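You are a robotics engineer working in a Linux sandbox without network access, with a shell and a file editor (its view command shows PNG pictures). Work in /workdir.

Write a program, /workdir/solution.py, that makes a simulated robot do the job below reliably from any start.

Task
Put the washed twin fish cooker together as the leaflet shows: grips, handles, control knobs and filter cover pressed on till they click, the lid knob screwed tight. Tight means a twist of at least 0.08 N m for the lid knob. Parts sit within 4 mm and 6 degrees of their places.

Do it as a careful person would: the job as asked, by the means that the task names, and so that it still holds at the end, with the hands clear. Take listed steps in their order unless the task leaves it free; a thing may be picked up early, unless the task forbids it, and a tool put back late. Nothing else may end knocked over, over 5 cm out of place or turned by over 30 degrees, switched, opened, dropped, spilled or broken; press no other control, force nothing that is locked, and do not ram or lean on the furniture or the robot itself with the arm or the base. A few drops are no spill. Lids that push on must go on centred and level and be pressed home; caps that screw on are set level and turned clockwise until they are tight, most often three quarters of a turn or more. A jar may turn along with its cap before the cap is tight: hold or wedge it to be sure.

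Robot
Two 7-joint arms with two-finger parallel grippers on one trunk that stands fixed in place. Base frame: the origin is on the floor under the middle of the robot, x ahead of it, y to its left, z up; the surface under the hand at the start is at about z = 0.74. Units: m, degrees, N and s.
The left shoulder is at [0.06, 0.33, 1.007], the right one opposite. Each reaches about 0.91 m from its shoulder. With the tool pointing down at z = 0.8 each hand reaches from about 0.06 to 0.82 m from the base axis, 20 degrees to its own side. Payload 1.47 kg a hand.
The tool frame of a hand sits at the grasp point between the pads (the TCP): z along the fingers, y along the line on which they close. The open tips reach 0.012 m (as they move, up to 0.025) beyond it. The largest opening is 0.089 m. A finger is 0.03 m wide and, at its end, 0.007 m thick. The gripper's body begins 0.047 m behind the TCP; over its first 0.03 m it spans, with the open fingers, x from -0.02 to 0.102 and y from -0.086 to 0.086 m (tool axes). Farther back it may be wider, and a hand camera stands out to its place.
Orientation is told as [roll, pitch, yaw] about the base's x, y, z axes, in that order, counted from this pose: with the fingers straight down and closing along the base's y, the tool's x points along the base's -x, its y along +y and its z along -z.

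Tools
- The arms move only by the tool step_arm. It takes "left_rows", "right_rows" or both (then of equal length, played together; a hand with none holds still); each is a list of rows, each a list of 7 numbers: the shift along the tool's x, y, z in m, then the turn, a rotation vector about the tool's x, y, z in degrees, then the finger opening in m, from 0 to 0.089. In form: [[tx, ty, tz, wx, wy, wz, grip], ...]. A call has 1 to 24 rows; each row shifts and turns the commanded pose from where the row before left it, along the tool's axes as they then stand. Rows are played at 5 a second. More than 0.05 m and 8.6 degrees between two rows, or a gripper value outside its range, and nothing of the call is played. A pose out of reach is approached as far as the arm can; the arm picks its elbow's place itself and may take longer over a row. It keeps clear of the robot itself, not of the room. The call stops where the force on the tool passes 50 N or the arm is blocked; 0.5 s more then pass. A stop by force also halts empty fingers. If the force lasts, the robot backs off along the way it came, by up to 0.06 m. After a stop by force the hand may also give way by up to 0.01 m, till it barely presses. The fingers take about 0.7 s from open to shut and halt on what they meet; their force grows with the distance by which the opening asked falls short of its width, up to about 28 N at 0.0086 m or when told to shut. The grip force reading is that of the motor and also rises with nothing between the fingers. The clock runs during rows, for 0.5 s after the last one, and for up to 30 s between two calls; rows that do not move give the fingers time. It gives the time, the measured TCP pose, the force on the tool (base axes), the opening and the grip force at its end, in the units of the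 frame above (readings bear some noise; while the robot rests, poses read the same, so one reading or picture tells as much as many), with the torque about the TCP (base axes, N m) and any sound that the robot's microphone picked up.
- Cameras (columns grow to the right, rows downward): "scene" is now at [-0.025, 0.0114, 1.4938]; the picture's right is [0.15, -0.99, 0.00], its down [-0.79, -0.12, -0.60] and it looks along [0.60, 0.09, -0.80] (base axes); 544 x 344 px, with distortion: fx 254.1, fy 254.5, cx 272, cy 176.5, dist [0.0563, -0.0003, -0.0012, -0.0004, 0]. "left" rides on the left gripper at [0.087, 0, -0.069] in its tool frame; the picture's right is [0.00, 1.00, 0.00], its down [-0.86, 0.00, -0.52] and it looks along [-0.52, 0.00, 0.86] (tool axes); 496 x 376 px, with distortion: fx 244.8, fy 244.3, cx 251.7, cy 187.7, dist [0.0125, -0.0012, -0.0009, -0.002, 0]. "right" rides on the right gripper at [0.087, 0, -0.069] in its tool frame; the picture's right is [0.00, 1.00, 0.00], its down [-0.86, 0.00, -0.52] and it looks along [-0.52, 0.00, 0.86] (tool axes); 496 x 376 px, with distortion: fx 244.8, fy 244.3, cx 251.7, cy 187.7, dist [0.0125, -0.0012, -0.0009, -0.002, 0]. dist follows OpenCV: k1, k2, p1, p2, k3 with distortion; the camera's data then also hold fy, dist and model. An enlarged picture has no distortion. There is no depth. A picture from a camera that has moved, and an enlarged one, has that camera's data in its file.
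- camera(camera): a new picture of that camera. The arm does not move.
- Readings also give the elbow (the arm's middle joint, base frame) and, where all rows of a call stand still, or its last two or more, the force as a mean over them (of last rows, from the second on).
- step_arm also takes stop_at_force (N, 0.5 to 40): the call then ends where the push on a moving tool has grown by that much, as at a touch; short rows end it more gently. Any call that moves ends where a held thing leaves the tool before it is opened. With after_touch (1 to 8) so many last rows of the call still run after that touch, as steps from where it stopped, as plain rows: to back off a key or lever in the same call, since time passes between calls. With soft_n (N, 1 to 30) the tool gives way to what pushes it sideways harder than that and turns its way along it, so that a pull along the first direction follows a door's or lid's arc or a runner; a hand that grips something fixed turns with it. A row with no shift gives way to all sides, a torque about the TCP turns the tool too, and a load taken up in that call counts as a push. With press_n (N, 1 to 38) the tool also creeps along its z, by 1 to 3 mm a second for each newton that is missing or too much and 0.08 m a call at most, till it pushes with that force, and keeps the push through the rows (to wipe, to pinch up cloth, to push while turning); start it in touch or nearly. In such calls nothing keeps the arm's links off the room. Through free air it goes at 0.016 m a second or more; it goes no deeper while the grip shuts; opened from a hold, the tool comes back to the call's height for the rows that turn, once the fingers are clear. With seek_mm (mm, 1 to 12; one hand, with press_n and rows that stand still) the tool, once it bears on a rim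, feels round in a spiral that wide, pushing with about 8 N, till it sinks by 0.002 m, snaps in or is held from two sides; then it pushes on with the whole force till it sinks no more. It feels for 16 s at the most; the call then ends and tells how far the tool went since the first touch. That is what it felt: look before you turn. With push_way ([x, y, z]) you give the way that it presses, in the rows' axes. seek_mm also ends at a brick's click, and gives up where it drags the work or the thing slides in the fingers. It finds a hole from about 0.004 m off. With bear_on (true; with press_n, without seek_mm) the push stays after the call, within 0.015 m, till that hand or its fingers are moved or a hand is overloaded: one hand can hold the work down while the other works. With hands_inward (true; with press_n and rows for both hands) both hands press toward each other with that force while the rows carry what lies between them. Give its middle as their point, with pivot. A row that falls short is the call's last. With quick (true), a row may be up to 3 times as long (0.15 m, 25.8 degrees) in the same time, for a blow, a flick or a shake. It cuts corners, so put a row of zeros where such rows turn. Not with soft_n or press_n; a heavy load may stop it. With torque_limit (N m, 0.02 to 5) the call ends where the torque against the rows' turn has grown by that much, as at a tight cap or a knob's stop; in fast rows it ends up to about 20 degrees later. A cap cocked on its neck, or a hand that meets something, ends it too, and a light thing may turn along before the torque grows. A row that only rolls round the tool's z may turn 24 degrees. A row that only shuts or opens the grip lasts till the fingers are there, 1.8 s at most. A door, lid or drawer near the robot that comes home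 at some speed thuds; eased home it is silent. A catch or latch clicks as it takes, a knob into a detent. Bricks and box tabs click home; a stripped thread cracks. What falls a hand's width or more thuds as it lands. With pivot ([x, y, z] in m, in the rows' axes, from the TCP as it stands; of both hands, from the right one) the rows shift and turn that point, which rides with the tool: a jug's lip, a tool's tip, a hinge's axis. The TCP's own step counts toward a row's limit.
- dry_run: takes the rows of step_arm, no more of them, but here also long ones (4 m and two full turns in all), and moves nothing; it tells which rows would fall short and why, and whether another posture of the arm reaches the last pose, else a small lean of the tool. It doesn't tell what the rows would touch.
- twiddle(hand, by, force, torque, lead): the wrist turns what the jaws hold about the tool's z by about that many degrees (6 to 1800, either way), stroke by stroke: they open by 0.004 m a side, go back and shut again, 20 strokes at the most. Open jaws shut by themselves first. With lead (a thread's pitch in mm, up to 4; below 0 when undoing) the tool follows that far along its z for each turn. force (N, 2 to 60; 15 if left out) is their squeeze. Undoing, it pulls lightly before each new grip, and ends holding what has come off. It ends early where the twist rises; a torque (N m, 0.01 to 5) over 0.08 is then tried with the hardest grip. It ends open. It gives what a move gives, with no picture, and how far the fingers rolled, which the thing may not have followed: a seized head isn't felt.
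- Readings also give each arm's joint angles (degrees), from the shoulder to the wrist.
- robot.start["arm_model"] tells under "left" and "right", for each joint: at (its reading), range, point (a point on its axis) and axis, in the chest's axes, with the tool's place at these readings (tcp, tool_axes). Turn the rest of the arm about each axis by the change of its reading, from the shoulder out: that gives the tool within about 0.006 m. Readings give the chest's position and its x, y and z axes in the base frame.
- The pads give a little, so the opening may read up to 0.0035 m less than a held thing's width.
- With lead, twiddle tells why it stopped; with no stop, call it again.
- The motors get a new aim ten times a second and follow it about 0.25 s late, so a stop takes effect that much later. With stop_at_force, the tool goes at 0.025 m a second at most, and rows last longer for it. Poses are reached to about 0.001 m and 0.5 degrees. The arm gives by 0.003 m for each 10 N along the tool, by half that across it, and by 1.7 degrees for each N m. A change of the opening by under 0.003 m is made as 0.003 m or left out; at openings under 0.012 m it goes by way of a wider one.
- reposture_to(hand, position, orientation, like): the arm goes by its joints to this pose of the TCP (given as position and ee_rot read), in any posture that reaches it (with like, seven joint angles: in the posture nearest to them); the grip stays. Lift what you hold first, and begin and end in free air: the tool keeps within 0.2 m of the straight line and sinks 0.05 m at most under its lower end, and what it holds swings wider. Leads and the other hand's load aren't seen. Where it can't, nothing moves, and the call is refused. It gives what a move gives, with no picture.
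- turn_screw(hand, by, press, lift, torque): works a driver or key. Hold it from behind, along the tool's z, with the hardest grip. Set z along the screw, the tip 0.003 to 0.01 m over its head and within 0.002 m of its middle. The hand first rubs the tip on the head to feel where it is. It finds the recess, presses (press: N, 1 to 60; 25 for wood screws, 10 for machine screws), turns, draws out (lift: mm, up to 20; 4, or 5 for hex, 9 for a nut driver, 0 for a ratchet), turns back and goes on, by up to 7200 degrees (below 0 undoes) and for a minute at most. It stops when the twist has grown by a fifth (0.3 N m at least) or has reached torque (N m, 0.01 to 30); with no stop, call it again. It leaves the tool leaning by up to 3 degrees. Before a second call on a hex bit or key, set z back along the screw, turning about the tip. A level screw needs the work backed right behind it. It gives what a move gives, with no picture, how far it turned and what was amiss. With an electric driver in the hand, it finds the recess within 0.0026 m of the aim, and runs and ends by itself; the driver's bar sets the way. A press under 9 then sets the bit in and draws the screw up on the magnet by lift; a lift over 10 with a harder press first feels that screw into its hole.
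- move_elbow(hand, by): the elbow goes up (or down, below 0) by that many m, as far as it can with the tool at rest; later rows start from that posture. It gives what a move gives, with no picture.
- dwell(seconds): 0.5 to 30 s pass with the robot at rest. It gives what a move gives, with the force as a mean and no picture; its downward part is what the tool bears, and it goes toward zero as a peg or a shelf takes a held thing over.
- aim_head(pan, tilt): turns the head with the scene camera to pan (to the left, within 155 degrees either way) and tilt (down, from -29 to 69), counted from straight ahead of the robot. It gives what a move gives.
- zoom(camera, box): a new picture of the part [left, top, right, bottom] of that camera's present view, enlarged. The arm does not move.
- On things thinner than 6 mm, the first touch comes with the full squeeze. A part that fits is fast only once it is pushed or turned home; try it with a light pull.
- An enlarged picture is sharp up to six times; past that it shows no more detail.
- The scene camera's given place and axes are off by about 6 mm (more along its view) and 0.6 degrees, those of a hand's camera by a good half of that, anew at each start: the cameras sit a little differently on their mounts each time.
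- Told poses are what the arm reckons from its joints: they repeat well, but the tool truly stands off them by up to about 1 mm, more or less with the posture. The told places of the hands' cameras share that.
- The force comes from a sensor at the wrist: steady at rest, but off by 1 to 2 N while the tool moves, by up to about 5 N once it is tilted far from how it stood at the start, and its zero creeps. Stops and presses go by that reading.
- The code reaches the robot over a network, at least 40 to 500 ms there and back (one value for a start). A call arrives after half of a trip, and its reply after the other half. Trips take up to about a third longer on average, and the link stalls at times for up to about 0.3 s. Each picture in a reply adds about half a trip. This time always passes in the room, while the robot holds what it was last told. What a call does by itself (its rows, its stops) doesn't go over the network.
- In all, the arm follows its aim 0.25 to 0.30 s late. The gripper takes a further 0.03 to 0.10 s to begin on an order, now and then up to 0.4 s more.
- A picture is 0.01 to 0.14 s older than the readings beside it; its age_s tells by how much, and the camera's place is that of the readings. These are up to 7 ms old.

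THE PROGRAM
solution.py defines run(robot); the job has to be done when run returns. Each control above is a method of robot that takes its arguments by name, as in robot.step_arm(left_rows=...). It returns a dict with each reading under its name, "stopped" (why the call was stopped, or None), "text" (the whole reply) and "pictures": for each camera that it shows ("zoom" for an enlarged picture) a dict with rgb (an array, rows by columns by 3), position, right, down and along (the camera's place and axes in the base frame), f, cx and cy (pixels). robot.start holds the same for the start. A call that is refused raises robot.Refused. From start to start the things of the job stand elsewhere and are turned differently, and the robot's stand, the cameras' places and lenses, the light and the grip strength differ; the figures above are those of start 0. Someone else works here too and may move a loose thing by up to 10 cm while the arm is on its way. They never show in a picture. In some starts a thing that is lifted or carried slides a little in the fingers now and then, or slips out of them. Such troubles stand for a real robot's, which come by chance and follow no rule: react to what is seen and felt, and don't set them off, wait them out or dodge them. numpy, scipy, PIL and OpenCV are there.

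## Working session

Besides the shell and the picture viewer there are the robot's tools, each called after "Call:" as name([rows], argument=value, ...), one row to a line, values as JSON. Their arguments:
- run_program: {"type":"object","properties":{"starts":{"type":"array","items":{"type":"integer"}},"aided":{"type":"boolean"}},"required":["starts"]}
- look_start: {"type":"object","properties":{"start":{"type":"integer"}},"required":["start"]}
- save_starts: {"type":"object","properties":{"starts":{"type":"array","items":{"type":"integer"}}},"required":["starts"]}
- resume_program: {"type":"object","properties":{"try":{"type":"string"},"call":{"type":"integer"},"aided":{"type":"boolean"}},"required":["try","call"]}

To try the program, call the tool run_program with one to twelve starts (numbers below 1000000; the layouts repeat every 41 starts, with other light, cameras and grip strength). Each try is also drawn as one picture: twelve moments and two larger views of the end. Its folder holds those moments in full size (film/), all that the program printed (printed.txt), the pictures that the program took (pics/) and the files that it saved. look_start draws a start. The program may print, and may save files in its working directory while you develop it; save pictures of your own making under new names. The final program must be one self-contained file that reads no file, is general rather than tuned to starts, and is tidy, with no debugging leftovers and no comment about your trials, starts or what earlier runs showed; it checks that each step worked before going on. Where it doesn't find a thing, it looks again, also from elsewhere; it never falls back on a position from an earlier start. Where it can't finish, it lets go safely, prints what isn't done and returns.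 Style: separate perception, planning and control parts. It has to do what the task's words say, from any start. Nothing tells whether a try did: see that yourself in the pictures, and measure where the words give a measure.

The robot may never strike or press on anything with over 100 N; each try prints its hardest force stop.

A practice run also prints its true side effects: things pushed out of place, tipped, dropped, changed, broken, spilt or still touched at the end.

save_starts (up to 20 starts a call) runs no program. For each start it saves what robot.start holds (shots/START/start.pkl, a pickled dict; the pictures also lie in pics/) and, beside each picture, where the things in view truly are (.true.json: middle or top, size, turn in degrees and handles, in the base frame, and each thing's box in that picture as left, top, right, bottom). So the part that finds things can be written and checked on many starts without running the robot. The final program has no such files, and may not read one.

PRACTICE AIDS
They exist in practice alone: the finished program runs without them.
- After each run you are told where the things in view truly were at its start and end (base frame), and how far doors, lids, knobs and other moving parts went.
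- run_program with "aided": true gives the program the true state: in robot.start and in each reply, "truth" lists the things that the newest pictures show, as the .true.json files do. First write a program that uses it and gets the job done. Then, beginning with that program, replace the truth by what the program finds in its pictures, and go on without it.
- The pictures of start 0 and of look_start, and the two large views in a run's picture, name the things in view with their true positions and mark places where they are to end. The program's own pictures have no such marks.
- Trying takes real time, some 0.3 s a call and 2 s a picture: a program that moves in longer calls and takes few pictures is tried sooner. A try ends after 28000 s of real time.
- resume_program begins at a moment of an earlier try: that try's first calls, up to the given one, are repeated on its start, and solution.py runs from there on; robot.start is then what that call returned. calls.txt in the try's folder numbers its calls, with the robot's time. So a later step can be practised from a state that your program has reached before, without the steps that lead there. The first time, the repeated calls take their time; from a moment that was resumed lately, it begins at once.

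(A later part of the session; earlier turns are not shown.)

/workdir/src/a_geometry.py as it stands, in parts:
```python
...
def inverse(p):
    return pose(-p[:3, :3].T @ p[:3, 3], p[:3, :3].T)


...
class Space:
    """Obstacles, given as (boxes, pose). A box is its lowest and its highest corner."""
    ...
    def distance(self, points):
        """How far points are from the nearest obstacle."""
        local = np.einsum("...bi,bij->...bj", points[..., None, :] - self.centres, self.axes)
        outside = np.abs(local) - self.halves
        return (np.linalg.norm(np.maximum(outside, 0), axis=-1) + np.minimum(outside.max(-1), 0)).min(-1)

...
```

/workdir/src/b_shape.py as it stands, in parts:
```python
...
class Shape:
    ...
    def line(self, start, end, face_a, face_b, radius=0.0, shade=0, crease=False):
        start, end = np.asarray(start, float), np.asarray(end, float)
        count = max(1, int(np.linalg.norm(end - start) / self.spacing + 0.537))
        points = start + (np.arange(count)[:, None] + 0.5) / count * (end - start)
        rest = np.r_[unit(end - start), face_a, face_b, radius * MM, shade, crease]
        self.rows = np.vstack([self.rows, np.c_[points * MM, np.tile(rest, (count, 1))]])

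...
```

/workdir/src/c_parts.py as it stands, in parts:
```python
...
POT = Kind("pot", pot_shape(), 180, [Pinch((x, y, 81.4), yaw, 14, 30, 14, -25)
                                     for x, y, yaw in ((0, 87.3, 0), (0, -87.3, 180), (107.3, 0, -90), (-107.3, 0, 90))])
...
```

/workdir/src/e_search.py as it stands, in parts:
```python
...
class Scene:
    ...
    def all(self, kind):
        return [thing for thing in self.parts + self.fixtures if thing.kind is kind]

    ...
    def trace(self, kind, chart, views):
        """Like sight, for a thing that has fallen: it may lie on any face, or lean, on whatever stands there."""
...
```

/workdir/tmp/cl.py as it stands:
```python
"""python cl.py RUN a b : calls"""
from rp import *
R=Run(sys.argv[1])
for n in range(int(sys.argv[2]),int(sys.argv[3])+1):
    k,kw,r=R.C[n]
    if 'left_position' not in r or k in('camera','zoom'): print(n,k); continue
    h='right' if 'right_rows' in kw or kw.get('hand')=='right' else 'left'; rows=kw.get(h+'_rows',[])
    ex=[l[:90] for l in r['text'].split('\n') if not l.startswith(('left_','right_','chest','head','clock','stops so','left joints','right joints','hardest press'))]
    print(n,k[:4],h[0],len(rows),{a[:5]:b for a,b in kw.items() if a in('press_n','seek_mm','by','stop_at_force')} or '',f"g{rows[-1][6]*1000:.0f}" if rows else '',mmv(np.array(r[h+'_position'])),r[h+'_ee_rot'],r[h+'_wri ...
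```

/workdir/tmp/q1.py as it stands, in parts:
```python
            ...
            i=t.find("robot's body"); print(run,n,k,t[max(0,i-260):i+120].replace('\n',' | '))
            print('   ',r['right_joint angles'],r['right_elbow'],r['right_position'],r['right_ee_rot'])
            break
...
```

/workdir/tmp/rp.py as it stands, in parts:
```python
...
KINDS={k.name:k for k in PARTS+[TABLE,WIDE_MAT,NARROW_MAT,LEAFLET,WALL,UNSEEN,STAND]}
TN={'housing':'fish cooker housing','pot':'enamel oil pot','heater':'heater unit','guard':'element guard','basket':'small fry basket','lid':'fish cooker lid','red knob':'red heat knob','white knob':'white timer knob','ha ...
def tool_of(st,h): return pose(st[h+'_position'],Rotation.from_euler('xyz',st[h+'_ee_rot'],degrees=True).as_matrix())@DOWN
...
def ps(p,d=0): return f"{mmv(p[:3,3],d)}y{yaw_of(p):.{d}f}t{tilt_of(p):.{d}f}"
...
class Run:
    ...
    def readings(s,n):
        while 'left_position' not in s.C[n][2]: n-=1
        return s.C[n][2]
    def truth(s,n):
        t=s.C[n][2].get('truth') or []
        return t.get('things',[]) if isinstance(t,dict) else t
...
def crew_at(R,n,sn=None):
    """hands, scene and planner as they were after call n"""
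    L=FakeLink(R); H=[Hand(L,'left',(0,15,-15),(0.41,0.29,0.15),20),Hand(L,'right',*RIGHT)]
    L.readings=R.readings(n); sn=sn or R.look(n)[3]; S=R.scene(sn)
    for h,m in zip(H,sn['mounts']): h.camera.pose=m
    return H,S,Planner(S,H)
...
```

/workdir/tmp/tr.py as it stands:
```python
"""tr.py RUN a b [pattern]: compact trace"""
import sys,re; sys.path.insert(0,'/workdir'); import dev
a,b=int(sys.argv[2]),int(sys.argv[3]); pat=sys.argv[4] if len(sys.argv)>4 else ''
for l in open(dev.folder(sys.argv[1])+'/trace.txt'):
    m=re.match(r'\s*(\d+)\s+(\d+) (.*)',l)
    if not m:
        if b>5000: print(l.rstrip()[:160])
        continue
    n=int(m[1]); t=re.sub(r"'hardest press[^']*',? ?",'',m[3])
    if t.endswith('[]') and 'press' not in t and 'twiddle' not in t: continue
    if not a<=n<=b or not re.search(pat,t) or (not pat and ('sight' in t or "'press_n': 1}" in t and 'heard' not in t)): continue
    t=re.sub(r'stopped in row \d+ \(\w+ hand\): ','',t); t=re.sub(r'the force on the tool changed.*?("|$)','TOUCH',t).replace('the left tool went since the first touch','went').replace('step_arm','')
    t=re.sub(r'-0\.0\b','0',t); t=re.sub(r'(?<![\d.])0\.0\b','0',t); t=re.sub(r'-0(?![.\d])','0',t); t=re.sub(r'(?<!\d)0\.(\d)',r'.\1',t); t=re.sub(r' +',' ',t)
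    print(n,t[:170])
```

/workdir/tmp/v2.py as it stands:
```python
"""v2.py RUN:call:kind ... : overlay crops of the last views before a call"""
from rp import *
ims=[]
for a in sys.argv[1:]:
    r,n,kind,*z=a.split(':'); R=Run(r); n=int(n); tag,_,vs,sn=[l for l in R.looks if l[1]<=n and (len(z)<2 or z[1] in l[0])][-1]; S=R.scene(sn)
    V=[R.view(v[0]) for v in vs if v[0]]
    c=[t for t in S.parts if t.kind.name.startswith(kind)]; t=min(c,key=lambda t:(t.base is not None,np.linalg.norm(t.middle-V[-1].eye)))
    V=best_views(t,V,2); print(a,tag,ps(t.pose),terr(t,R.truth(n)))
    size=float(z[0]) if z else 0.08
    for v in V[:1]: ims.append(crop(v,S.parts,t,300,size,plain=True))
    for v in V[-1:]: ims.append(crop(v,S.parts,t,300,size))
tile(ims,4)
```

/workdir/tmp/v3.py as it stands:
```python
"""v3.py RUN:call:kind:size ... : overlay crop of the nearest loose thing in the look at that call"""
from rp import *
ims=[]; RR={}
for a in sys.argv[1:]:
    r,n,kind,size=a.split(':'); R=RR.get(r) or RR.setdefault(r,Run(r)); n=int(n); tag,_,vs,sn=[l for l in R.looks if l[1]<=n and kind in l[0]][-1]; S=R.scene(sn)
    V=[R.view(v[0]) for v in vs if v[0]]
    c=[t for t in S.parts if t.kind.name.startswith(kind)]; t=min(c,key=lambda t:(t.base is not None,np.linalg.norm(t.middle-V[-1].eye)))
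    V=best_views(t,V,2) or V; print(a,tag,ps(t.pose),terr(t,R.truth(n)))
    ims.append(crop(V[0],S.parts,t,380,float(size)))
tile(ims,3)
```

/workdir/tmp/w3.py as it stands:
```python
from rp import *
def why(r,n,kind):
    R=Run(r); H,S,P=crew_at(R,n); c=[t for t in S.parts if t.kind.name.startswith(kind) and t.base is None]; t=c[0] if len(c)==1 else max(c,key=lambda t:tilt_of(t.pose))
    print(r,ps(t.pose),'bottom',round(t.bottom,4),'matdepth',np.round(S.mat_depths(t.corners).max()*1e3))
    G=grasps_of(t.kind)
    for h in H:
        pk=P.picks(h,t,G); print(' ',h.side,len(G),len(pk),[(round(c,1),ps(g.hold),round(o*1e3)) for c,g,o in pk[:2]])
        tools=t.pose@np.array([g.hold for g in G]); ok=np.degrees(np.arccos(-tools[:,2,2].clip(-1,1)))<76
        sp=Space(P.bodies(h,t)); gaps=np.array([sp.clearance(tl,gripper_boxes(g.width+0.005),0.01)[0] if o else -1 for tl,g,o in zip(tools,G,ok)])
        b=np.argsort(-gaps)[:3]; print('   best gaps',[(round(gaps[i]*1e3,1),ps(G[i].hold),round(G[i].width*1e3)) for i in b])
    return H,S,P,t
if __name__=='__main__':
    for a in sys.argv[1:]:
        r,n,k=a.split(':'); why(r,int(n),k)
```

View /workdir/tmp/m.png

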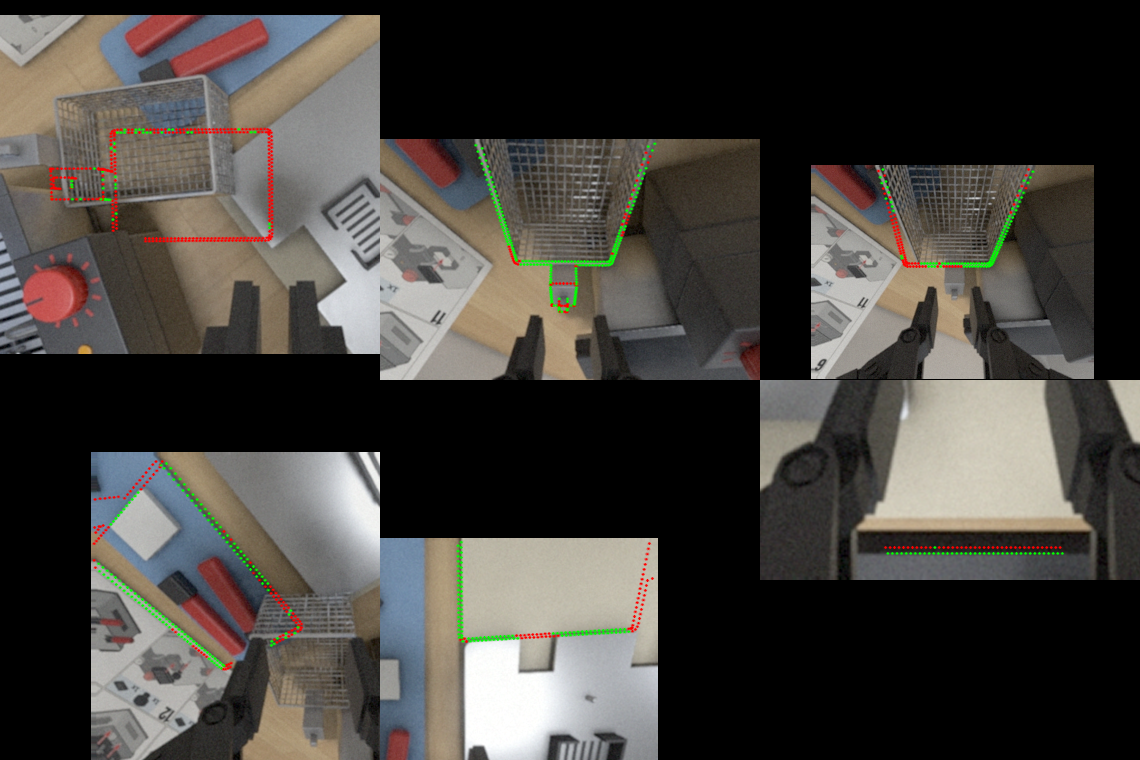

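```bash
cd /workdir
cd tmp; for d in ../runs/038_*; do grep -E "HUNT 0.16|HUNT 0.03" $d/trace.txt | awk -v s=${d##*start} '{print s,$0}' ; done | sed -E 's/ +/ /g; s/ HUNT//; s/ERR//' | awk '{ $3=""; print }' | grep " 0.16 " | awk '!seen[$1 $4 $5 substr($7,1,3)]++' | cut -c1-90 | head -70; python tr.py 038_start142 225 760 "guard|SETB|STRESS|STEP|>.*F" | cut -c1-150 | head -50
```

```text
135 100  0.16 side grip 0.76 (370 311 744)y161t7 (0 -1 -0)y0t7/6 30s
135 285  0.16 red knob 0.74 (666 582 744)y-43t16 (1 1 -1)y1t16/17 17s
135 498  0.16 basket 0.57 (350 -40 748)y-0t5 (1 -0 2)y-0t5/6 32s
135 645  0.16 handle 0.63 (668 -136 755)y84t90 (-0 -0 3)y174t90/90 62s
135 802  0.16 handle 0.69 (664 -134 761)y-179t155 (-1 0 4)y0t155/180 28s
135 884  0.16 handle 0.66 (661 -135 760)y-180t180 (-0 -0 2)y-1t180/180 46s
135 934  0.16 handle 0.68 (664 -134 760)y-179t155 (-1 0 3)y0t155/180 36s
135 984  0.16 handle 0.71 (664 -135 760)y-179t155 (-1 0 3)y0t155/180 32s
136 256  0.16 red knob 0.78 (612 680 747)y-30t31 (1 -1 -0)y-1t31/31 7s
136 415  0.16 guard 0.87 (339 177 738)y90t0 (-1 0 -2)y-0t0/0 26s
136 481  0.16 basket 0.75 (300 48 746)y-26t4 (1 -0 1)y0t4/4 41s
136 528  0.16 basket 0.72 (314 172 741)y-48t0 (0 0 1)y-0t0/0 23s
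136 739  0.16 grease filter 0.81 (543 56 852)y179t16 (1 -0 0)y-0t16/15 4s
136 832  0.16 charcoal filter 0.86 (606 -173 750)y-1t1 (-1 -0 2)y-0t1/0 12s
137 377  0.16 basket 0.51 (370 24 756)y-40t6 (1 -0 1)y0t6/5 43s
137 794  0.16 filter cover 0.97 (555 -118 748)y29t0 (1 0 -0)y-0t0/0 9s
138 322  0.16 basket 0.70 (269 -209 749)y-8t1 (1 -1 1)y-0t1/0 10s
138 456  0.16 lid 0.75 (550 -27 778)y-65t20 (-1 -1 0)y0t20/20 89s
138 618  0.16 charcoal filter 0.86 (533 46 749)y57t1 (-0 -2 1)y-0t1/0 14s
139 154  0.16 side grip 0.01 (379 400 740)y152t2 (-211 11 -90)y59t2/0 16s
139 300  0.16 side grip 0.67 (429 95 741)y119t1 (1 -1 1)y-0t1/90 36s
139 416  0.16 side grip 0.66 (430 94 741)y119t2 (1 0 1)y-0t2/90 43s
139 480  0.16 side grip 0.64 (545 42 754)y-169t13 (-0 -0 3)y-79t13/93 18s
139 603  0.16 pot 0.91 (526 768 747)y178t0 (1 0 -1)y0t0/0 31s
139 713  0.16 red knob 0.82 (430 874 749)y-40t0 (1 1 2)y0t0/0 20s
139 826  0.16 white knob 0.64 (349 628 748)y29t0 (0 1 1)y0t0/0 13s
139 924  0.16 guard 0.42 (409 62 747)y89t0 (-0 -28 -30)y-0t0/23 10s
139 984  0.16 guard 0.43 (409 68 737)y89t0 (-0 -22 -40)y-0t0/23 9s
139 1042  0.16 guard 0.44 (409 63 747)y89t0 (0 -27 -30)y-0t0/23 13s
139 1099  0.16 guard 0.45 (409 62 745)y89t0 (0 -28 -32)y-0t0/23 7s
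139 1184  0.16 guard 0.43 (409 67 736)y89t0 (0 -22 -41)y-0t0/23 8s
139 1244  0.16 guard 0.42 (409 70 743)y89t2 (-1 -19 -34)y-0t2/23 9s
140 109  0.16 side grip 0.81 (321 383 750)y16t1 (1 -0 1)y-0t1/0 23s
140 425  0.16 basket 0.73 (355 75 741)y-17t1 (1 -1 1)y-0t1/0 43s
140 696  0.16 charcoal filter 0.85 (571 -16 748)y-60t6 (1 -0 3)y-0t6/172 4s
142 76  0.16 drip cup 0.46 (360 422 742)y-156t2 (-0 -1 2)y-0t2/0 21s
142 253  0.16 pot 0.77 (482 829 747)y118t0 (-1 -1 -1)y0t0/0 27s
142 301  0.16 pot 0.69 (288 422 751)y-6t6 (0 0 -0)y-0t6/6 14s
142 459  0.16 white knob 0.71 (563 770 747)y-55t0 (-1 -0 -0)y0t0/0 29s
142 558  0.16 guard 0.74 (481 -311 749)y2t0 (-0 -1 1)y-0t0/0 28s
142 631  0.16 basket 0.80 (266 130 745)y-28t4 (0 -0 1)y-0t4/3 36s
142 743  0.16 handle 0.85 (354 95 763)y166t176 (-0 0 0)y-0t176/175 53s
142 1186  0.16 filter cover 0.97 (478 -77 747)y-1t0 (-0 1 -1)y0t0/0 10s
164 79  0.16 drip cup 0.01 (368 326 759)y-166t92 (27 -33 -1)y9t92/0 29s
164 300  0.16 red knob 0.78 (440 758 748)y-157t1 (0 1 1)y0t1/0 30s
164 428  0.16 guard 0.69 (529 -307 749)y177t1 (1 -1 1)y-0t1/0 22s
164 475  0.16 guard 0.71 (529 -308 749)y177t0 (1 -1 1)y-0t0/0 24s
164 842  0.16 charcoal filter 0.83 (701 -186 749)y-0t1 (-0 -0 1)y-0t1/0 12s
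165 253  0.16 red knob 0.47 (350 252 755)y140t90 (1 2 -0)y-166t90/84 11s
165 457  0.16 basket 0.00 (588 14 742)y143t0 (-50 -15 -6)y-4t0/10 52s
165 579  0.16 basket 0.00 (342 -175 752)y-180t8 (-304 -206 6)y33t8/10 30s
165 772  0.16 basket 0.04 (335 -174 759)y-179t8 (-307 -202 11)y34t8/10 7s
165 970  0.16 basket 0.00 (340 -183 754)y-179t10 (-307 -202 2)y34t10/10 13s
165 1032  0.16 basket 0.03 (335 -172 761)y-179t8 (-307 -200 13)y34t8/10 9s
165 1159  0.16 basket 0.57 (634 26 759)y149t6 (-3 1 9)y2t6/10 9s
165 1197  0.16 basket 0.38 (642 29 759)y148t3 (1 2 10)y1t3/10 13s
165 1268  0.16 basket 0.26 (637 11 756)y-31t11 (-24 -40 9)y-178t11/10 12s
165 1343  0.16 basket 0.33 (639 31 758)y148t2 (1 3 10)y1t2/10 11s
166 322  0.16 basket 0.64 (317 22 750)y67t1 (1 0 2)y-0t1/0 23s
166 603  0.16 grease filter 0.76 (567 87 743)y-147t0 (1 -1 -1)y0t0/169 12s
167 606  0.16 charcoal filter 0.85 (646 -143 749)y85t1 (1 0 1)y-0t1/0 11s
227  > (597.5 255.0 961.9) F [-.2, -.2, -6.0] w 13.6 ["TOUCH]
227 SETBACK the pot met something on its way in
234  > (396.4 782.9 850.4) F [-1.1, -.3, -1.3] w 13.6 ["TOUCH]
285  > (596.5 254.0 960.5) F [1.3, .2, -4.6] w 13.6 ["TOUCH]
285 SETBACK the pot met something on its way in
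287  > (337.4 458.8 1018.1) F [16.4, 13.2, -2.9] w 14.0 ['the left upper arm leant on something, up to 18 N']
288  > (291.2 511.8 985.7) F [3.0, 3.0, -5.7] w 14.0 ['the left upper arm leant on something, up to 26 N', 'the force on the tool passed its limit at 
288 SETBACK the left hand was the force on the tool passed its limit at 51 N (the readings are from after the stop); the commanded pose is now the mea
289  > (291.2 508.1 865.7) F [.2, 1.2, -5.0] w 13.6 ['the left upper arm leant on something, up to 6 N', "TOUCH]
319  > (455.5 679.0 846.9) F [-.6, -1.0, -5.0] w 14.0 ["TOUCH]
339  > (595.8 254.8 886.1) F [-1.2, .2, -8.7] w 14.0 ["TOUCH]
340  > {'press_n': 8, 'seek_mm': 5} (595.3 251.9 868.0) F [-3.7, -.2, .7] w 14.4 ['went: [-.0023, -.002, -.0037]']
341  > {'press_n': 1} (595.3 252.3 868.9) F [-3.5, -.7, -3.2] w 14.4 []
350 STEP 4 heater real 1146s
365  > (632.6 250.0 894.9) F [-.8, .5, -5.4] w 48.0 ["TOUCH]
373 STEP 5 red knob real 1206s
388  > (275.9 850.4 778.3) F [-.3, .5, 0] w 29.6 ["TOUCH]
412  > (636.2 286.1 930.6) F [-.7, .5, 0] w 30.0 ["TOUCH]
413  > {'press_n': 24} (635.3 286.2 928.0) F [1.0, 1.4, 21.5] w 30.0 ['heard: snap']
414  > {'press_n': 1} (635.4 286.3 927.5) F [1.6, .7, 1.5] w 30.0 []
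424 STEP 6 white knob real 1302s
435 STRESS white knob (550 791 772)y-51t0
437 SETBACK stress: the held thing left the tool
511  > (629.2 211.0 931.1) F [-.3, .3, 0] w 30.0 ["TOUCH]
512  > {'press_n': 24} (628.5 211.3 928.9) F [2.4, 1.0, 22.2] w 30.0 ['heard: snap']
513  > {'press_n': 1} (628.9 211.2 928.6) F [1.3, .6, 1.0] w 30.0 []
523 STEP 7 guard real 1581s
531  measure guard .76 (547 -404 747)y2t5 (1.4 -2.6 1.3)[-.3 .5 -.1] ERR(1 -1 0)y0t5/5
531  sight guard .53 (536 -268 743)y2t1 1.3s
536 STRESS guard (547 -406 1133)y2t5
537  > (477.4 -293.9 1010.1) F [-.7, -.3, .7] w 16.0 ['heard: thud']
538 SETBACK stress: the held thing left the tool
558  HUNT .16 guard .74 (481 -311 749)y2t0 ERR(0 -1 1)y0t0/0 28s
572  HUNT .03 guard .71 (481 -310 747)y2t0 ERR(0 0 -1)y0t0/0 44s
580  measure guard .81 (481 -311 748)y2t0 (0 -.9 1.5)[.1 .1 -.1] ERR(0 -1 0)y0t0/0
580  sight guard .57 (480 -312 736)y2t0 2.5s
591  > (492.7 261.6 841.2) F [-.5, .4, .3] w 4.0 ["TOUCH]
598  gauge guard .77 (-1.1 -.3 0)[0 0 -.1]ERR(0 1 0)y0t0/0 due (.4 -1.1 0)[0 0 -.1]
598 STEP 8 basket real 1828s
609  > (262.8 133.1 945.0) F [.6, .1, -.6] w 0 ['the held thing left the tool; the commanded pose is now the measured one']
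609 SETBACK the left hand was the held thing left the tool; the commanded pose is now the measured one
616  gauge guard .78 (-.1 .1 0)[0 0 0]ERR(-1 1 0)y0t0/0 due (.4 -1.4 0)[0 0 -.2]
664  > (442.7 319.7 888.5) F [0, -.1, -.2] w 24.0 ["TOUCH]
672  gauge guard .79 (0 -.1 0)[0 0 .1]ERR(-1 1 0)y0t0/0 due (.5 -1.4 0)[0 0 -.1]
672 STEP 9 basket real 2139s
701  > (425.5 213.7 883.3) F [-.4, 0, -.2] w 24.0 ["TOUCH]
708  gauge guard .65 (.2 -.1 0)[0 0 0]ERR(0 1 0)y0t0/0 due (.6 -1.2 0)[0 0 -.1]
708 STEP 10 handle real 2231s
719 STRESS handle (407 29 857)y-31t3
720  > (407.6 83.0 924.9) F [-.5, .2, 0] w 36.0 ['heard: thud']
```

```bash
cd /workdir/tmp; python tr.py 038_start142 720 1247 "guard|SETB|STRESS|STEP|>.*F|SHIFT|gauge bask" | cut -c1-130 | head -44; python tr.py 038_start142 200 290 | grep -v "measure\|gauge" | cut -c1-150; python cl.py 038_start142 222 228 | cut -c1-200
```

```text
720  > (407.6 83.0 924.9) F [-.5, .2, 0] w 36.0 ['heard: thud']
721 SETBACK stress: the held thing left the tool
728  gauge guard .67 (0 0 0)[0 0 0]ERR(-1 0 0)y0t0/0 due (.6 -1.2 0)[0 0 -.1]
728  gauge basket .70 (-.2 -.1 0)[0 0 .1]ERR(0 0 0)y0t0/0 due (1.1 -.7 0)[0 0 .1]
728  gauge basket .71 (-.1 0 0)[0 0 0]ERR(0 0 0)y0t0/0 due (-.5 1.6 0)[0 0 .2]
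811  > (300.1 22.5 774.6) F [-1.0, -.9, 1.2] w 24.0 ["TOUCH]
832  > (410.9 323.3 912.6) F [-.3, -.3, -.9] w 24.0 ["TOUCH]
839  gauge basket .62 (0 -.2 0)[0 0 0]ERR(1 0 0)y0t0/0 due (-.3 1.6 0)[0 0 .2]
842  > (410.8 323.1 902.9) F [-.2, -.2, .4] w 24.0 ["TOUCH]
843  > {'press_n': 24} (410.9 322.7 901.7) F [-2.8, 2.5, 26.8] w 24.0 ['heard: snap']
844  > {'press_n': 1} (410.5 322.7 901.7) F [-.9, .1, 2.0] w 24.0 []
855  gauge guard .58 (.1 -.3 0)[0 0 -.1]ERR(0 1 0)y0t0/0 due (.9 -1.1 0)[0 0 -.2]
855  gauge basket .67 (0 -.2 0)[0 0 0]ERR(0 0 0)y0t0/0 due (1.3 -.7 0)[0 0 .1]
855  gauge basket .68 (-1.0 .2 0)[0 0 -.1]ERR(0 1 0)y0t0/0 due (-.4 .6 0)[0 0 .1]
855 STEP 11 handle real 2634s
873  > (397.0 216.6 904.1) F [-.6, -.1, .2] w 24.0 ["TOUCH]
874  > {'press_n': 24} (396.7 216.7 902.5) F [-4.3, 2.9, 26.6] w 24.0 ['heard: snap']
875  > {'press_n': 1} (396.5 217.0 902.6) F [-.5, .1, 2.1] w 24.0 []
884  gauge guard .63 (-.2 0 0)[0 0 .1]ERR(0 0 0)y0t0/0 due (.9 -1.3 0)[0 0 -.1]
884  gauge basket .72 (-1.2 .6 0)[0 0 .1]ERR(0 0 0)y0t0/0 due (.8 -2.0 0)[0 0 .2]
884  gauge basket .70 (-.2 .1 0)[0 0 0]ERR(0 0 0)y0t0/0 due (-.4 .4 0)[0 0 .1]
884  SHIFT basket by handle (-2.4 -1.0 0)[0 0 .5]
902  gauge guard .68 (-.4 .1 0)[0 0 -.3]ERR(0 1 0)y0t0/0 due (.8 -1.7 0)[0 0 -.4]
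902  gauge basket .72 (-.1 .5 -.4)[0 0 -.1]ERR(0 0 0)y0t0/0 due (.3 .8 0)[0 0 -.4]
902  gauge basket .72 (0 .1 0)[0 0 0]ERR(0 1 0)y0t0/0 due (-.5 .4 0)[0 0 .1]
902 STEP 12 lid real 2722s
918  > (524.0 259.6 893.5) F [-.6, -.6, -3.6] w 66.0 ["TOUCH]
926  gauge basket .70 (.1 -.2 0)[0 0 -.1]ERR(0 0 0)y0t0/0 due (.5 .9 0)[0 0 -.5]
926  gauge basket .62 (.1 -.2 0)[0 0 -.1]ERR(0 0 0)y0t0/0 due (-.3 .5 0)[0 0 0]
926 STEP 13 grease filter real 2771s
943  > (524.9 .9 773.7) F [.1, -.4, .7] w 56.8 ["TOUCH]
964  > (521.8 258.9 914.2) F [-.3, -.3, -.1] w 40.8 ["TOUCH]
975  gauge basket .73 (-5.6 .4 0)[0 0 .9]ERR(0 0 0)y0t0/0 due (.6 -4.7 0)[0 0 .5]
975  gauge basket .60 (-7.0 -.2 0)[0 0 1.1]ERR(0 0 0)y0t0/0 due (.5 -6.4 0)[0 0 1.1]
975  SHIFT basket by handle (-7.0 -2.5 0)[0 0 1.2]
995  gauge basket .77 (.1 -.1 0)[0 0 0]ERR(1 0 0)y0t0/0 due (.7 -4.6 0)[0 0 .4]
995  gauge basket .66 (0 .9 0)[.2 0 -.2]ERR(1 0 0)y0t0/0 due (-.9 .9 0)[0 0 -.1]
995  SHIFT basket by handle (-5.0 -1.0 0)[0 0 .7]
1012  gauge basket .76 (-.3 1.0 -.2)[.3 .1 -.3]ERR(0 0 0)y0t0/0 due (.5 -.1 0)[0 0 -1.0]
1012  gauge basket .63 (-.2 .1 0)[0 0 0]ERR(1 0 0)y0t0/0 due (-.9 .7 0)[0 0 -.1]
1012 STEP 14 charcoal filter real 2903s
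1029  > (475.6 -74.4 773.1) F [.3, -.5, .9] w 56.8 ["TOUCH]
1050  > (523.9 259.9 911.9) F [-.7, -.1, -.2] w 56.8 ["TOUCH]
1060  gauge basket .73 (-.1 -.1 0)[0 0 0]ERR(0 0 0)y0t0/0 due (.6 -.2 0)[0 0 -1.0]
209 STEP 3 pot real 824s
209  plan left FINAL hold (0 95 98)y0t155 tilt 25 open 36/14 to (503 265 768)y-96t0 .7s
220  gripped 14.0 28.0 [-.8, 0, -.1]
220  skim len .82/.57 .8s
224  load .39 (-2.5 1.2 .6)[-.7 -1.0 1.0] ERR(-1 7 6)y-4t2/7
227  > (597.5 255.0 961.9) F [-.2, -.2, -6.0] w 13.6 ["TOUCH]
227 SETBACK the pot met something on its way in
227  skim len .82/.56 .5s
232  load .27 (3.9 -6.3 5.6)[2.0 1.8 -.8] ERR(2 -1 4)y-1t1/5
234  > (396.4 782.9 850.4) F [-1.1, -.3, -1.3] w 13.6 ["TOUCH]
253  HUNT .16 pot .77 (482 829 747)y118t0 ERR(-1 -1 -1)y0t0/0 27s
267  HUNT .03 pot .80 (482 829 747)y118t0 ERR(-1 -1 -1)y0t0/0 13s
267  plan left FINAL hold (0 95 98)y0t155 tilt 25 open 36/14 to (503 264 768)y-96t0 .4s
279  gripped 14.0 27.5 [-1.5, -.3, 0]
279  skim len .82/.57 .8s
283  load .35 (.1 -.1 .1)[.1 0 0] ERR(0 6 7)y-3t2/7
285  > (596.5 254.0 960.5) F [1.3, .2, -4.6] w 13.6 ["TOUCH]
285 SETBACK the pot met something on its way in
285  skim len .82/.57 2.0s
287  > (337.4 458.8 1018.1) F [16.4, 13.2, -2.9] w 14.0 ['the left upper arm leant on something, up to 18 N']
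288  > (291.2 511.8 985.7) F [3.0, 3.0, -5.7] w 14.0 ['the left upper arm leant on something, up to 26 N', 'the force on the tool passed its limit at 
289  > (291.2 508.1 865.7) F [.2, 1.2, -5.0] w 13.6 ['the left upper arm leant on something, up to 6 N', "TOUCH]
222 step l 23  g0 (256.5 530.2 921.2) [26.0, 0.2, -173.8] [0.7, 0.9, -4.9] w 13.6 27.5
223 step l 23  g0 (597.3 252.1 1019.5) [25.1, 0.7, 83.8] [-0.2, -0.6, -6.1] w 13.6 27.6
224 camera
225 step l 2  g0 (594.1 257.3 1019.5) [24.6, 0.1, 85.2] [-0.2, -0.2, -5.6] w 13.6 28.3
226 step l 2  g0 (595.1 256.0 1019.8) [24.9, 0.3, 85.2] [-0.2, -0.3, -5.5] w 13.6 28.6
227 step l 15 {'stop_': 6} g0 (597.5 255.0 961.9) [27.2, 1.0, 85.5] [-0.2, -0.2, -6.0] w 13.6 27.6 stopped in row 9 (left hand): the force on the tool changed by as much as was asked; the c
228 step l 6  g0 (596.9 255.0 1018.2) [25.1, 0.9, 85.3] [0.0, -0.5, -6.0] w 13.6 27.8
```

```bash
cd /workdir/tmp; cat > q9.py <<'EOF'
from rp import *
R=Run('038_start142'); last={}
for n in range(900,1247):
    for t in R.truth(n):
        if t['name'] in('element guard','fish cooker lid','fish cooker housing') or (t['name']=='basket handle' and t['centre'][1]>0.27):
            c=tuple(t['centre'])
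            if t['name'] in last and np.abs(np.subtract(c,last[t['name']][1])).max()>0.0015: print(last[t['name']][0],n,t['name'],last[t['name']][1],c)
            last[t['name']]=(n,c)
for n in range(283,292):
    r=R.readings(n); print(n,R.C[n][0],np.round(r['left_position'],3),r['left_joint angles'],r['left_elbow'],r['right_position'])
EOF
python q9.py; python cl.py 038_start142 944 968 | cut -c1-150; grep -c . ../src/f_arm.py; sed -n '/^class Arm/,$p' ../src/f_arm.py
```

```text
911 912 fish cooker lid (0.486, -0.055, 0.763) (0.485, -0.055, 0.885)
912 913 fish cooker lid (0.485, -0.055, 0.885) (0.502, 0.263, 0.977)
915 916 fish cooker lid (0.501, 0.262, 0.978) (0.501, 0.262, 0.893)
917 918 fish cooker lid (0.501, 0.262, 0.893) (0.501, 0.262, 0.876)
963 964 element guard (0.494, 0.261, 0.816) (0.484, 0.26, 0.816)
963 964 basket handle (0.363, 0.327, 0.881) (0.356, 0.325, 0.881)
981 982 basket handle (0.356, 0.326, 0.881) (0.363, 0.328, 0.882)
1119 1120 fish cooker lid (0.5, 0.263, 0.876) (0.502, 0.262, 0.876)
1120 1121 fish cooker lid (0.502, 0.262, 0.876) (0.501, 0.264, 0.876)
283 camera [0.596 0.252 1.018] [-6.7, 47.2, 35.0, 43.4, -19.6, 119.9, -78.3] [0.306, 0.3289, 1.1752] [0.5004, -0.2406, 1.5562]
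284 step_arm [0.596 0.254 1.018] [-7.4, 46.3, 35.1, 44.9, -19.4, 118.8, -77.8] [0.3031, 0.331, 1.178] [0.5005, -0.2406, 1.5562]
285 step_arm [0.596 0.254 0.96 ] [-9.1, 48.3, 34.5, 52.1, -18.9, 113.2, -77.5] [0.3091, 0.3401, 1.169] [0.5005, -0.2405, 1.5562]
286 step_arm [0.595 0.253 1.02 ] [-7.4, 45.0, 34.4, 46.6, -18.8, 117.8, -77.9] [0.3, 0.3308, 1.184] [0.5003, -0.2407, 1.5562]
287 step_arm [0.337 0.459 1.018] [-54.3, -15.5, 16.3, 123.1, 16.3, 95.8, -64.9] [0.0549, 0.297, 1.3028] [0.5004, -0.2406, 1.5562]
288 step_arm [0.291 0.512 0.986] [-60.1, -16.7, 9.0, 130.1, 16.2, 90.2, -61.1] [0.0502, 0.2961, 1.3029] [0.5005, -0.2405, 1.5564]
289 step_arm [0.291 0.508 0.866] [-57.7, -7.3, 8.7, 142.3, 17.4, 69.3, -64.9] [0.0739, 0.3381, 1.3039] [0.5003, -0.2405, 1.5562]
290 step_arm [0.293 0.507 0.866] [-57.5, -7.3, 8.7, 142.3, 17.8, 69.2, -65.0] [0.0739, 0.3381, 1.3039] [0.5003, -0.2407, 1.5562]
291 step_arm [0.298 0.511 1.02 ] [-56.2, -16.4, 5.4, 124.7, 16.2, 95.4, -59.1] [0.0462, 0.3, 1.303] [0.5003, -0.2407, 1.5563]
944 step r 1  g65 (524.8 0.9 773.6) [-0.1, -0.2, 89.9] [-0.3, -0.5, 0.5] w 64.8 0.0
945 step r 3  g65 (524.9 0.3 818.8) [-0.1, -0.2, 89.9] [0.1, -0.5, 0.6] w 64.8 0.1
946 step r 9  g65 (524.5 1.3 1020.0) [-0.1, -0.2, 89.9] [-0.1, -0.7, 0.4] w 64.8 0.0
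947 reposture_to
948 repo r 0   (624.9 -148.8 1287.2) [-49.9, 3.5, 136.1] [0.5, 2.9, 3.5] w 64.8 0.1
949 repo r 0   (500.0 -239.2 1557.2) [129.1, 90.0, -39.5] [0.3, 2.7, 5.3] w 64.8 0.1
950 step l 1  g63 (469.7 620.9 1157.2) [-0.1, 20.0, -144.8] [-0.8, -0.5, -0.3] w 62.4 0.1
951 repo l 0   (524.2 0.0 1020.2) [-0.1, -0.2, 179.7] [-0.4, -0.3, -0.1] w 62.4 0.0
952 step l 9  g63 (527.0 1.1 820.1) [-0.1, 0.3, -179.6] [-0.5, -0.3, -0.3] w 62.4 0.2
953 camera
954 zoom
955 step l 2  g63 (523.6 1.2 820.2) [0.1, -0.2, 179.8] [-0.5, -0.2, -0.6] w 62.4 0.0
956 step l 8 {'stop_': 6} g63 (524.9 1.2 776.0) [0.0, -0.2, 179.9] [-0.6, -0.3, -0.5] w 62.4 0.0
957 step l 1  g0 (524.8 0.8 776.3) [-0.1, 0.2, -179.7] [-0.6, -0.3, -0.5] w 40.8 27.7
958 step l 2  g0 (524.7 0.8 794.5) [-0.1, 0.2, -179.7] [-0.4, -0.2, -0.6] w 40.8 27.5
959 step l 22  g0 (522.7 259.8 948.0) [0.0, 0.1, 83.7] [-0.5, -0.5, -0.5] w 40.8 27.8
960 camera
961 step l 2  g0 (523.0 258.9 948.1) [-0.2, 0.6, 83.7] [-0.7, -0.4, -0.7] w 40.8 27.5
962 step l 6 {'stop_': 6} g0 (521.9 258.7 927.6) [0.0, 0.1, 83.7] [-0.6, -0.2, -0.5] w 40.8 27.9
963 camera
964 step l 19 {'stop_': 4} g0 (521.8 258.9 914.2) [0.0, 0.1, 83.7] [-0.3, -0.3, -0.1] w 40.8 28.1 stopped in row 9 (left hand): the force on the tool 
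965 step l 1  g49 (521.8 258.9 914.1) [0.0, 0.1, 83.7] [-0.3, -0.2, -0.4] w 48.8 0.0
966 step l 3  g49 (522.0 259.1 958.9) [0.0, 0.1, 83.7] [-0.2, -0.6, -0.7] w 48.8 0.2
967 step l 3  g49 (521.6 258.8 1019.7) [0.0, 0.1, 83.7] [-0.3, -0.3, -0.4] w 48.8 0.1
968 repo l 0   (388.0 215.8 1049.2) [0.1, 28.0, 161.1] [0.0, 0.1, 0.1] w 48.8 0.0
140
class Arm:
    """The kinematics of one arm, taken from the robot's own description.

    The swivels are how far its elbow may be swung to the left from straight up, the best first.
    """

    BALL = 0.057

    def __init__(self, start, side, swivels):
        self.swivels = swivels
        description = start["arm_model"][side]
        chest = pose(start["chest position"], np.array(start["chest axes"]).T)
        self.limits = np.array(description["range"], float) + (8, -8)
        self.limits[3] += (-8, 0)
        points = apply(chest, description["point"])
        axes = unit(np.array(description["axis"]) @ chest[:3, :3].T)
        undo = np.eye(4)
        for i, reading in enumerate(description["at"]):
            points[i], axes[i] = apply(undo, points[i]), undo[:3, :3] @ axes[i]
            undo = about(points[i], turn(axes[i], -reading)) @ undo
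        self.points, self.axes, self.shoulder = points, axes, points[0]
        self.twists = np.zeros((7, 4, 4))
        self.twists[:, :3, :3], self.twists[:, :3, 3] = np.cross(np.eye(3), axes[:, None]), np.cross(points, axes)
        self.stretched = undo @ chest @ pose(description["tcp"], np.array(description["tool_axes"]).T)
        self.sense = np.sign(axes[:, 1] + axes[:, 2])
        self.upper, self.fore = (points[3] - points[0])[::2], (points[4] - points[3])[::2]
        self.hand = (self.stretched[:3, 3] - points[4])[::2]
        inward = -np.sign(self.shoulder[1])
        halts = [self.facing_out(self.shoulder + (ahead, inward * aside, 0.12), 25)
                 for ahead, aside in ((0.42, 0.1), (0.38, 0.28), (0.55, 0.2))]
        self.vias = [np.array([0, 0, 0, 100, 0, 70, 0]), *self.solve(halts)[0]]

    def links(self, joints):
        """How each link is moved from the stretched posture, for rows of joint angles."""
        angles = np.radians(np.atleast_2d(joints))[..., None, None]
        moves = np.eye(4) + np.sin(angles) * self.twists + (1 - np.cos(angles)) * (self.twists @ self.twists)
        for i in range(1, 7):
            moves[:, i] = moves[:, i - 1] @ moves[:, i]
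        return moves

    def tools(self, joints):
        return self.links(joints)[:, 6] @ self.stretched

    def balls(self, joints):
        """The middles of balls that cover the elbow, the forearm and the wrist."""
        elbow, wrist, across = self.points[3], self.points[4], self.axes[3]
        marks = [(3, elbow + share * (wrist - elbow) + side * width * across)
                 for share, width in ((0, 0.08), (0, 0), (0.25, 0.04), (0.5, 0.01)) for side in (-1, 1)]
        marks += [(4, wrist + side * 0.05 * across - back * UP) for side in (-1, 1) for back in (0, 0.08)]
        marks += [(5, self.points[6] - 0.07 * UP)]
        moves = self.links(joints)
        return np.stack([moves[:, link, :3] @ np.r_[point, 1] for link, point in marks], 1)

    def bodies(self, joints, opening):
        """Boxes along the arm and its gripper, as (boxes, pose)."""
        balls = self.balls(joints)[0]
        balls = np.vstack([balls, np.linspace(self.shoulder, balls[:2].mean(0), 4, endpoint=False)])
        return [(np.stack([balls - 0.05, balls + 0.05], 1), np.eye(4)), (gripper_boxes(opening), self.tools(joints)[0])]

    def allows(self, joints):
        return ((joints > self.limits[:, 0]) & (joints < self.limits[:, 1])).all(-1)

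    def track(self, joints, tools):
        """The postures that the arm passes through when rows take it along the poses: it moves its joints least."""
        result = []
        for goal in tools:
            for _ in range(2):
                moves = self.links(joints)[0]
                tool = moves[6] @ self.stretched
                axes = (moves[:, :3, :3] @ self.axes[..., None])[..., 0]
                points = (moves[:, :3, :3] @ self.points[..., None])[..., 0] + moves[:, :3, 3]
                jacobian = np.c_[np.cross(axes, tool[:3, 3] - points), axes].T
                step = jacobian.T @ np.linalg.solve(jacobian @ jacobian.T + 1e-5 * np.eye(6), difference(goal, tool))
                joints = joints + np.degrees(step)
            result.append(joints)
        return np.array(result)

    def solve(self, tools, swivel=None):
        """The postures for tool poses, and the reach that is left to spare in each."""
        swivel = np.radians(self.swivels[0] if swivel is None else swivel)
        tools = np.reshape(tools, (-1, 4, 4))
        forward = tools[:, :3, 2]
        heel = tools[:, :3, 3] - self.hand[1] * forward
        upper, fore = np.linalg.norm(self.upper), np.linalg.norm(self.fore)
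        pitch_axis = unit(np.cross(heel - self.shoulder, forward))
        for _ in range(8):
            wrists = heel - self.hand[0] * np.cross(pitch_axis, forward)
            span = np.linalg.norm(wrists - self.shoulder, axis=1, keepdims=True)
            line = (wrists - self.shoulder) / span
            level = unit(np.cross(UP, line))
            lift = np.cos(swivel) * np.cross(line, level) + np.sin(swivel) * level
            hinge = np.cross(lift, line)
            cosine = np.clip((upper ** 2 + span ** 2 - fore ** 2) / (2 * upper * span), -1, 1)
            elbows = self.shoulder + upper * (cosine * line + np.sqrt(1 - cosine ** 2) * lift)
            upper_axis = self._roll_axis(unit(elbows - self.shoulder), hinge, self.upper)
            fore_axis = self._roll_axis(unit(wrists - elbows), hinge, self.fore)
            pitch_axis = unit(np.cross(fore_axis, forward) + 0.15 * pitch_axis)
        shoulder_axis = unit(np.cross(UP, upper_axis) + 1e-6 * hinge)
        shoulder_axis *= np.sign(dot(shoulder_axis, hinge))
        joints = np.stack([signed_angle(np.array([0, 1.0, 0]), shoulder_axis, UP),
                           signed_angle(UP, upper_axis, shoulder_axis),
                           signed_angle(shoulder_axis, hinge, upper_axis),
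                           signed_angle(upper_axis, fore_axis, hinge),
                           signed_angle(hinge, pitch_axis, fore_axis),
                           signed_angle(fore_axis, forward, pitch_axis),
                           signed_angle(pitch_axis, -tools[:, :3, 1], forward)], 1)
        return joints * self.sense, upper + fore - span[:, 0]

    @staticmethod
    def _roll_axis(direction, hinge, link):
        """The roll axis of a link whose far joint is set off to the side."""
        side, length = unit(link)
        return length * direction - side * np.cross(hinge, direction)

    def facing_out(self, position, lean=0.0, spin=0.0):
        """The tool leaning outward at a position. Without spin its camera is on the far side."""
        rotation = turn(UP, heading(position - self.shoulder)) @ turn((0, 1, 0), -lean) @ turn(UP, 180 - spin)
        return pose(position, rotation) @ DOWN

    def arc(self, start, goal, count=0):
        """Poses round the shoulder from start to goal, with the wrist turned the way that its range allows."""
        ends = []
        for tool in (start, goal):
            out = tool[:3, 3] - self.shoulder
            relative = inverse(self.facing_out(tool[:3, 3])) @ tool
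            spin = heading((relative[0, 0] + relative[1, 1], relative[1, 0] - relative[0, 1]))
            tilt = Rotation.from_matrix(turn(UP, -spin) @ relative[:3, :3]).as_rotvec()
            ends.append(np.r_[heading(out), spin, np.hypot(*out[:2]), out[2], tilt])
        change = np.abs(ends[1] - ends[0])
        count = count or int(max(change[0] / 2, change[1] / 6, change[2:4].max() / 0.02, change[4:].max() / 0.1)) + 1
        return np.array([self.facing_out(self.shoulder + turn(UP, azimuth) @ (radius, 0, height), 0, spin)
                         @ nudged(np.eye(4), np.r_[0, 0, 0, tilt])
                         for azimuth, spin, radius, height, *tilt in np.linspace(*ends, count + 1)[1:]])

    def within_reach(self, tools, pivot, spare):
        """The poses kept off the shoulder, and leant outward about a point in the tool's frame as far as needed."""
        tools = np.reshape(tools, (-1, 4, 4)).copy()
        out = (tools[:, :3, 3] - self.shoulder) * (1, 1, 0)
        nearest = np.interp(tools[:, 2, 3] - self.shoulder[2], (-0.13, 0.0), (0.15, 0.30))
        tools[:, :3, 3] += unit(out) * np.maximum(nearest - np.linalg.norm(out, axis=1), 0)[:, None]
        leans = np.arange(0, 61, 4.0)
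        for i in np.flatnonzero(self.solve(tools)[1] < spare):
            def leant(angle):
                return about(apply(tools[i], pivot), turn(np.cross(out[i], UP), angle)) @ tools[i]
            slacks = np.maximum.accumulate(self.solve([leant(angle) for angle in leans])[1])
            tools[i] = leant(np.interp(spare, slacks, leans))
        return tools
```

```bash
cd /workdir/tmp; cat > q9.py <<'EOF'
from rp import *
R=Run('038_start142'); H,S,P=crew_at(R,283); pot=S.all(POT)[0]; off=inverse(H[0].pose)@pot.pose; sh=H[0].arm.shoulder
for n in (222,286,287,288,289):
    T=tool_of(R.readings(n),'left'); p=T@off; sp=Space([(pot.boxes,p)]); line=np.array([sh+(0,0,z) for z in np.arange(-0.2,0.2,0.01)])
    d=sp.distance(line); print(n,ps(p),'dist to shoulder axis',d.min().round(3),'at z',line[d.argmin(),2].round(3),[ (t['centre'],t['tilt'],t['yaw']) for t in R.truth(n) if 'pot' in t['name']])
EOF
python q9.py
cat > ds.py <<'EOF'
"""jumps of things in the truth that no hand was near"""
from rp import *
import os
for d in sorted(glob.glob('/workdir/runs/03[018]_*')+glob.glob('/workdir/runs/029_*')):
    try: R=Run(d.split('/')[-1])
    except Exception as e: continue
    steps=[(int(l.split()[0]),int(l.split()[3])) for l in open(d+'/trace.txt') if 'STEP' in l]; out=[]; prev=None
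    for n in range(1,len(R.C)):
        if 'left_position' not in R.C[n][2]: continue
        tr=R.truth(n); r=R.C[n][2]
        if prev and tr:
            pn,pt,pr=prev
            for t in tr:
                c=[u for u in pt if u['name']==t['name']]
                if len(c)!=sum(u['name']==t['name'] for u in tr) or not c or 'board' in t['name']: continue
                u=min(c,key=lambda u:np.linalg.norm(np.subtract(u['centre'],t['centre']))); dd=np.subtract(t['centre'],u['centre'])
                held=any(x[h+'_finger_force']>5 and np.linalg.norm(np.subtract(x[h+'_position'],y['centre']))<0.045+0.55*max(y.get('size',[0.1])) for x,y in((r,t),(pr,u)) for h in('left','right'))
                if np.linalg.norm(dd[:2])>0.006 and abs(dd[2])<0.011 and (not held or t['name']=='element guard' and t['centre'][2]<0.82 and u['centre'][2]>0.81):
                    out.append(f"{([k for m,k in steps if m<n] or [-1])[-1]}@{n} {t['name'].split()[-1]} {np.linalg.norm(dd[:2])*1e3:.0f}")
        if tr: prev=n,tr,r
    print(d.split('/')[-1][-8:],out[:6],flush=True)
EOF
python ds.py
```

```text
222 (266 438 821)y6t1 dist to shoulder axis 0.093 at z 0.917 [([0.266, 0.438, 0.869], 2, -174.0)]
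286 (505 263 918)y-96t3 dist to shoulder axis 0.343 at z 1.017 [([0.503, 0.257, 0.961], 7, 86.0)]
287 (300 373 919)y-24t1 dist to shoulder axis 0.092 at z 1.017 [([0.305, 0.372, 0.96], 7, 158.0)]
288 (280 418 887)y-6t1 dist to shoulder axis 0.091 at z 0.987 [([0.281, 0.419, 0.934], 4, 173.0)]
289 (280 414 768)y-6t0 dist to shoulder axis 0.09 at z 0.867 [([0.286, 0.414, 0.813], 2, 174.0)]
_start41 []
_start42 []
_start43 ['8@378 basket 86', '8@381 basket 15']
_start44 []
_start45 []
_start46 []
_start47 ['8@321 basket 53']
_start48 ['7@383 guard 69', '12@565 handle 8', '12@565 handle 6', '15@742 handle 11', '15@781 guard 11']
_start49 ['14@649 filter 73', '14@652 filter 8']Traceback (most recent call last):
  File "/workdir/tmp/ds.py", line 7, in <module>
    steps=[(int(l.split()[0]),int(l.split()[3])) for l in open(d+'/trace.txt') if 'STEP' in l]; out=[]; prev=None
            ~~~^^^^^^^^^^^^^^
ValueError: invalid literal for int() with base 10: "T('STEP',k,step.part.name,f'real"
```

```bash
cd /workdir/tmp; sed -i "s/if 'STEP' in l\]/if ' STEP ' in l]/; s#glob.glob('/workdir/runs/03\[018\]_\*')+glob.glob('/workdir/runs/029_\*')#glob.glob('/workdir/runs/03[018]_*')#" ds.py; python ds.py | cut -c1-150; python - <<'E'
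import cv2
im=cv2.imread('/workdir/runs/038_start142/film.png'); print(im.shape)
cv2.imwrite('/workdir/tmp/m.png',cv2.resize(im,None,fx=0.6,fy=0.6,interpolation=cv2.INTER_AREA))
E
```

```text
_start44 ['15@692 guard 13', '15@692 knob 6', '15@692 handle 22', '15@692 handle 51', '15@692 grip 7', '15@695 handle 13']
_start47 []
_start51 []
_start52 []
_start53 []
_start54 ['1@89 grip 66']
_start55 []
_start56 []
_start57 []
_start58 []
_start59 ['3@209 cup 7', '3@209 grip 7']
_start60 []
_start44 []
_start46 []
_start48 ['1@108 grip 82']
_start49 []
_start50 []
_start51 []
_start52 ['7@284 basket 13', '7@285 cup 96', '7@285 grip 64']
_start53 []
_start55 []
_start56 []
_start59 []
_start60 ['6@289 knob 94']
start135 []
start136 []
start137 ['8@305 basket 45']
start138 ['12@438 lid 7']
start139 ['2@197 basket 31']
start140 []
start141 []
start142 ['9@677 basket 74', '13@964 guard 10', '13@964 handle 6', '13@964 handle 7']
start164 []
start165 ['8@440 handle 8']
start166 []
start167 ['6@261 knob 80']
(1000, 1280, 3)
```

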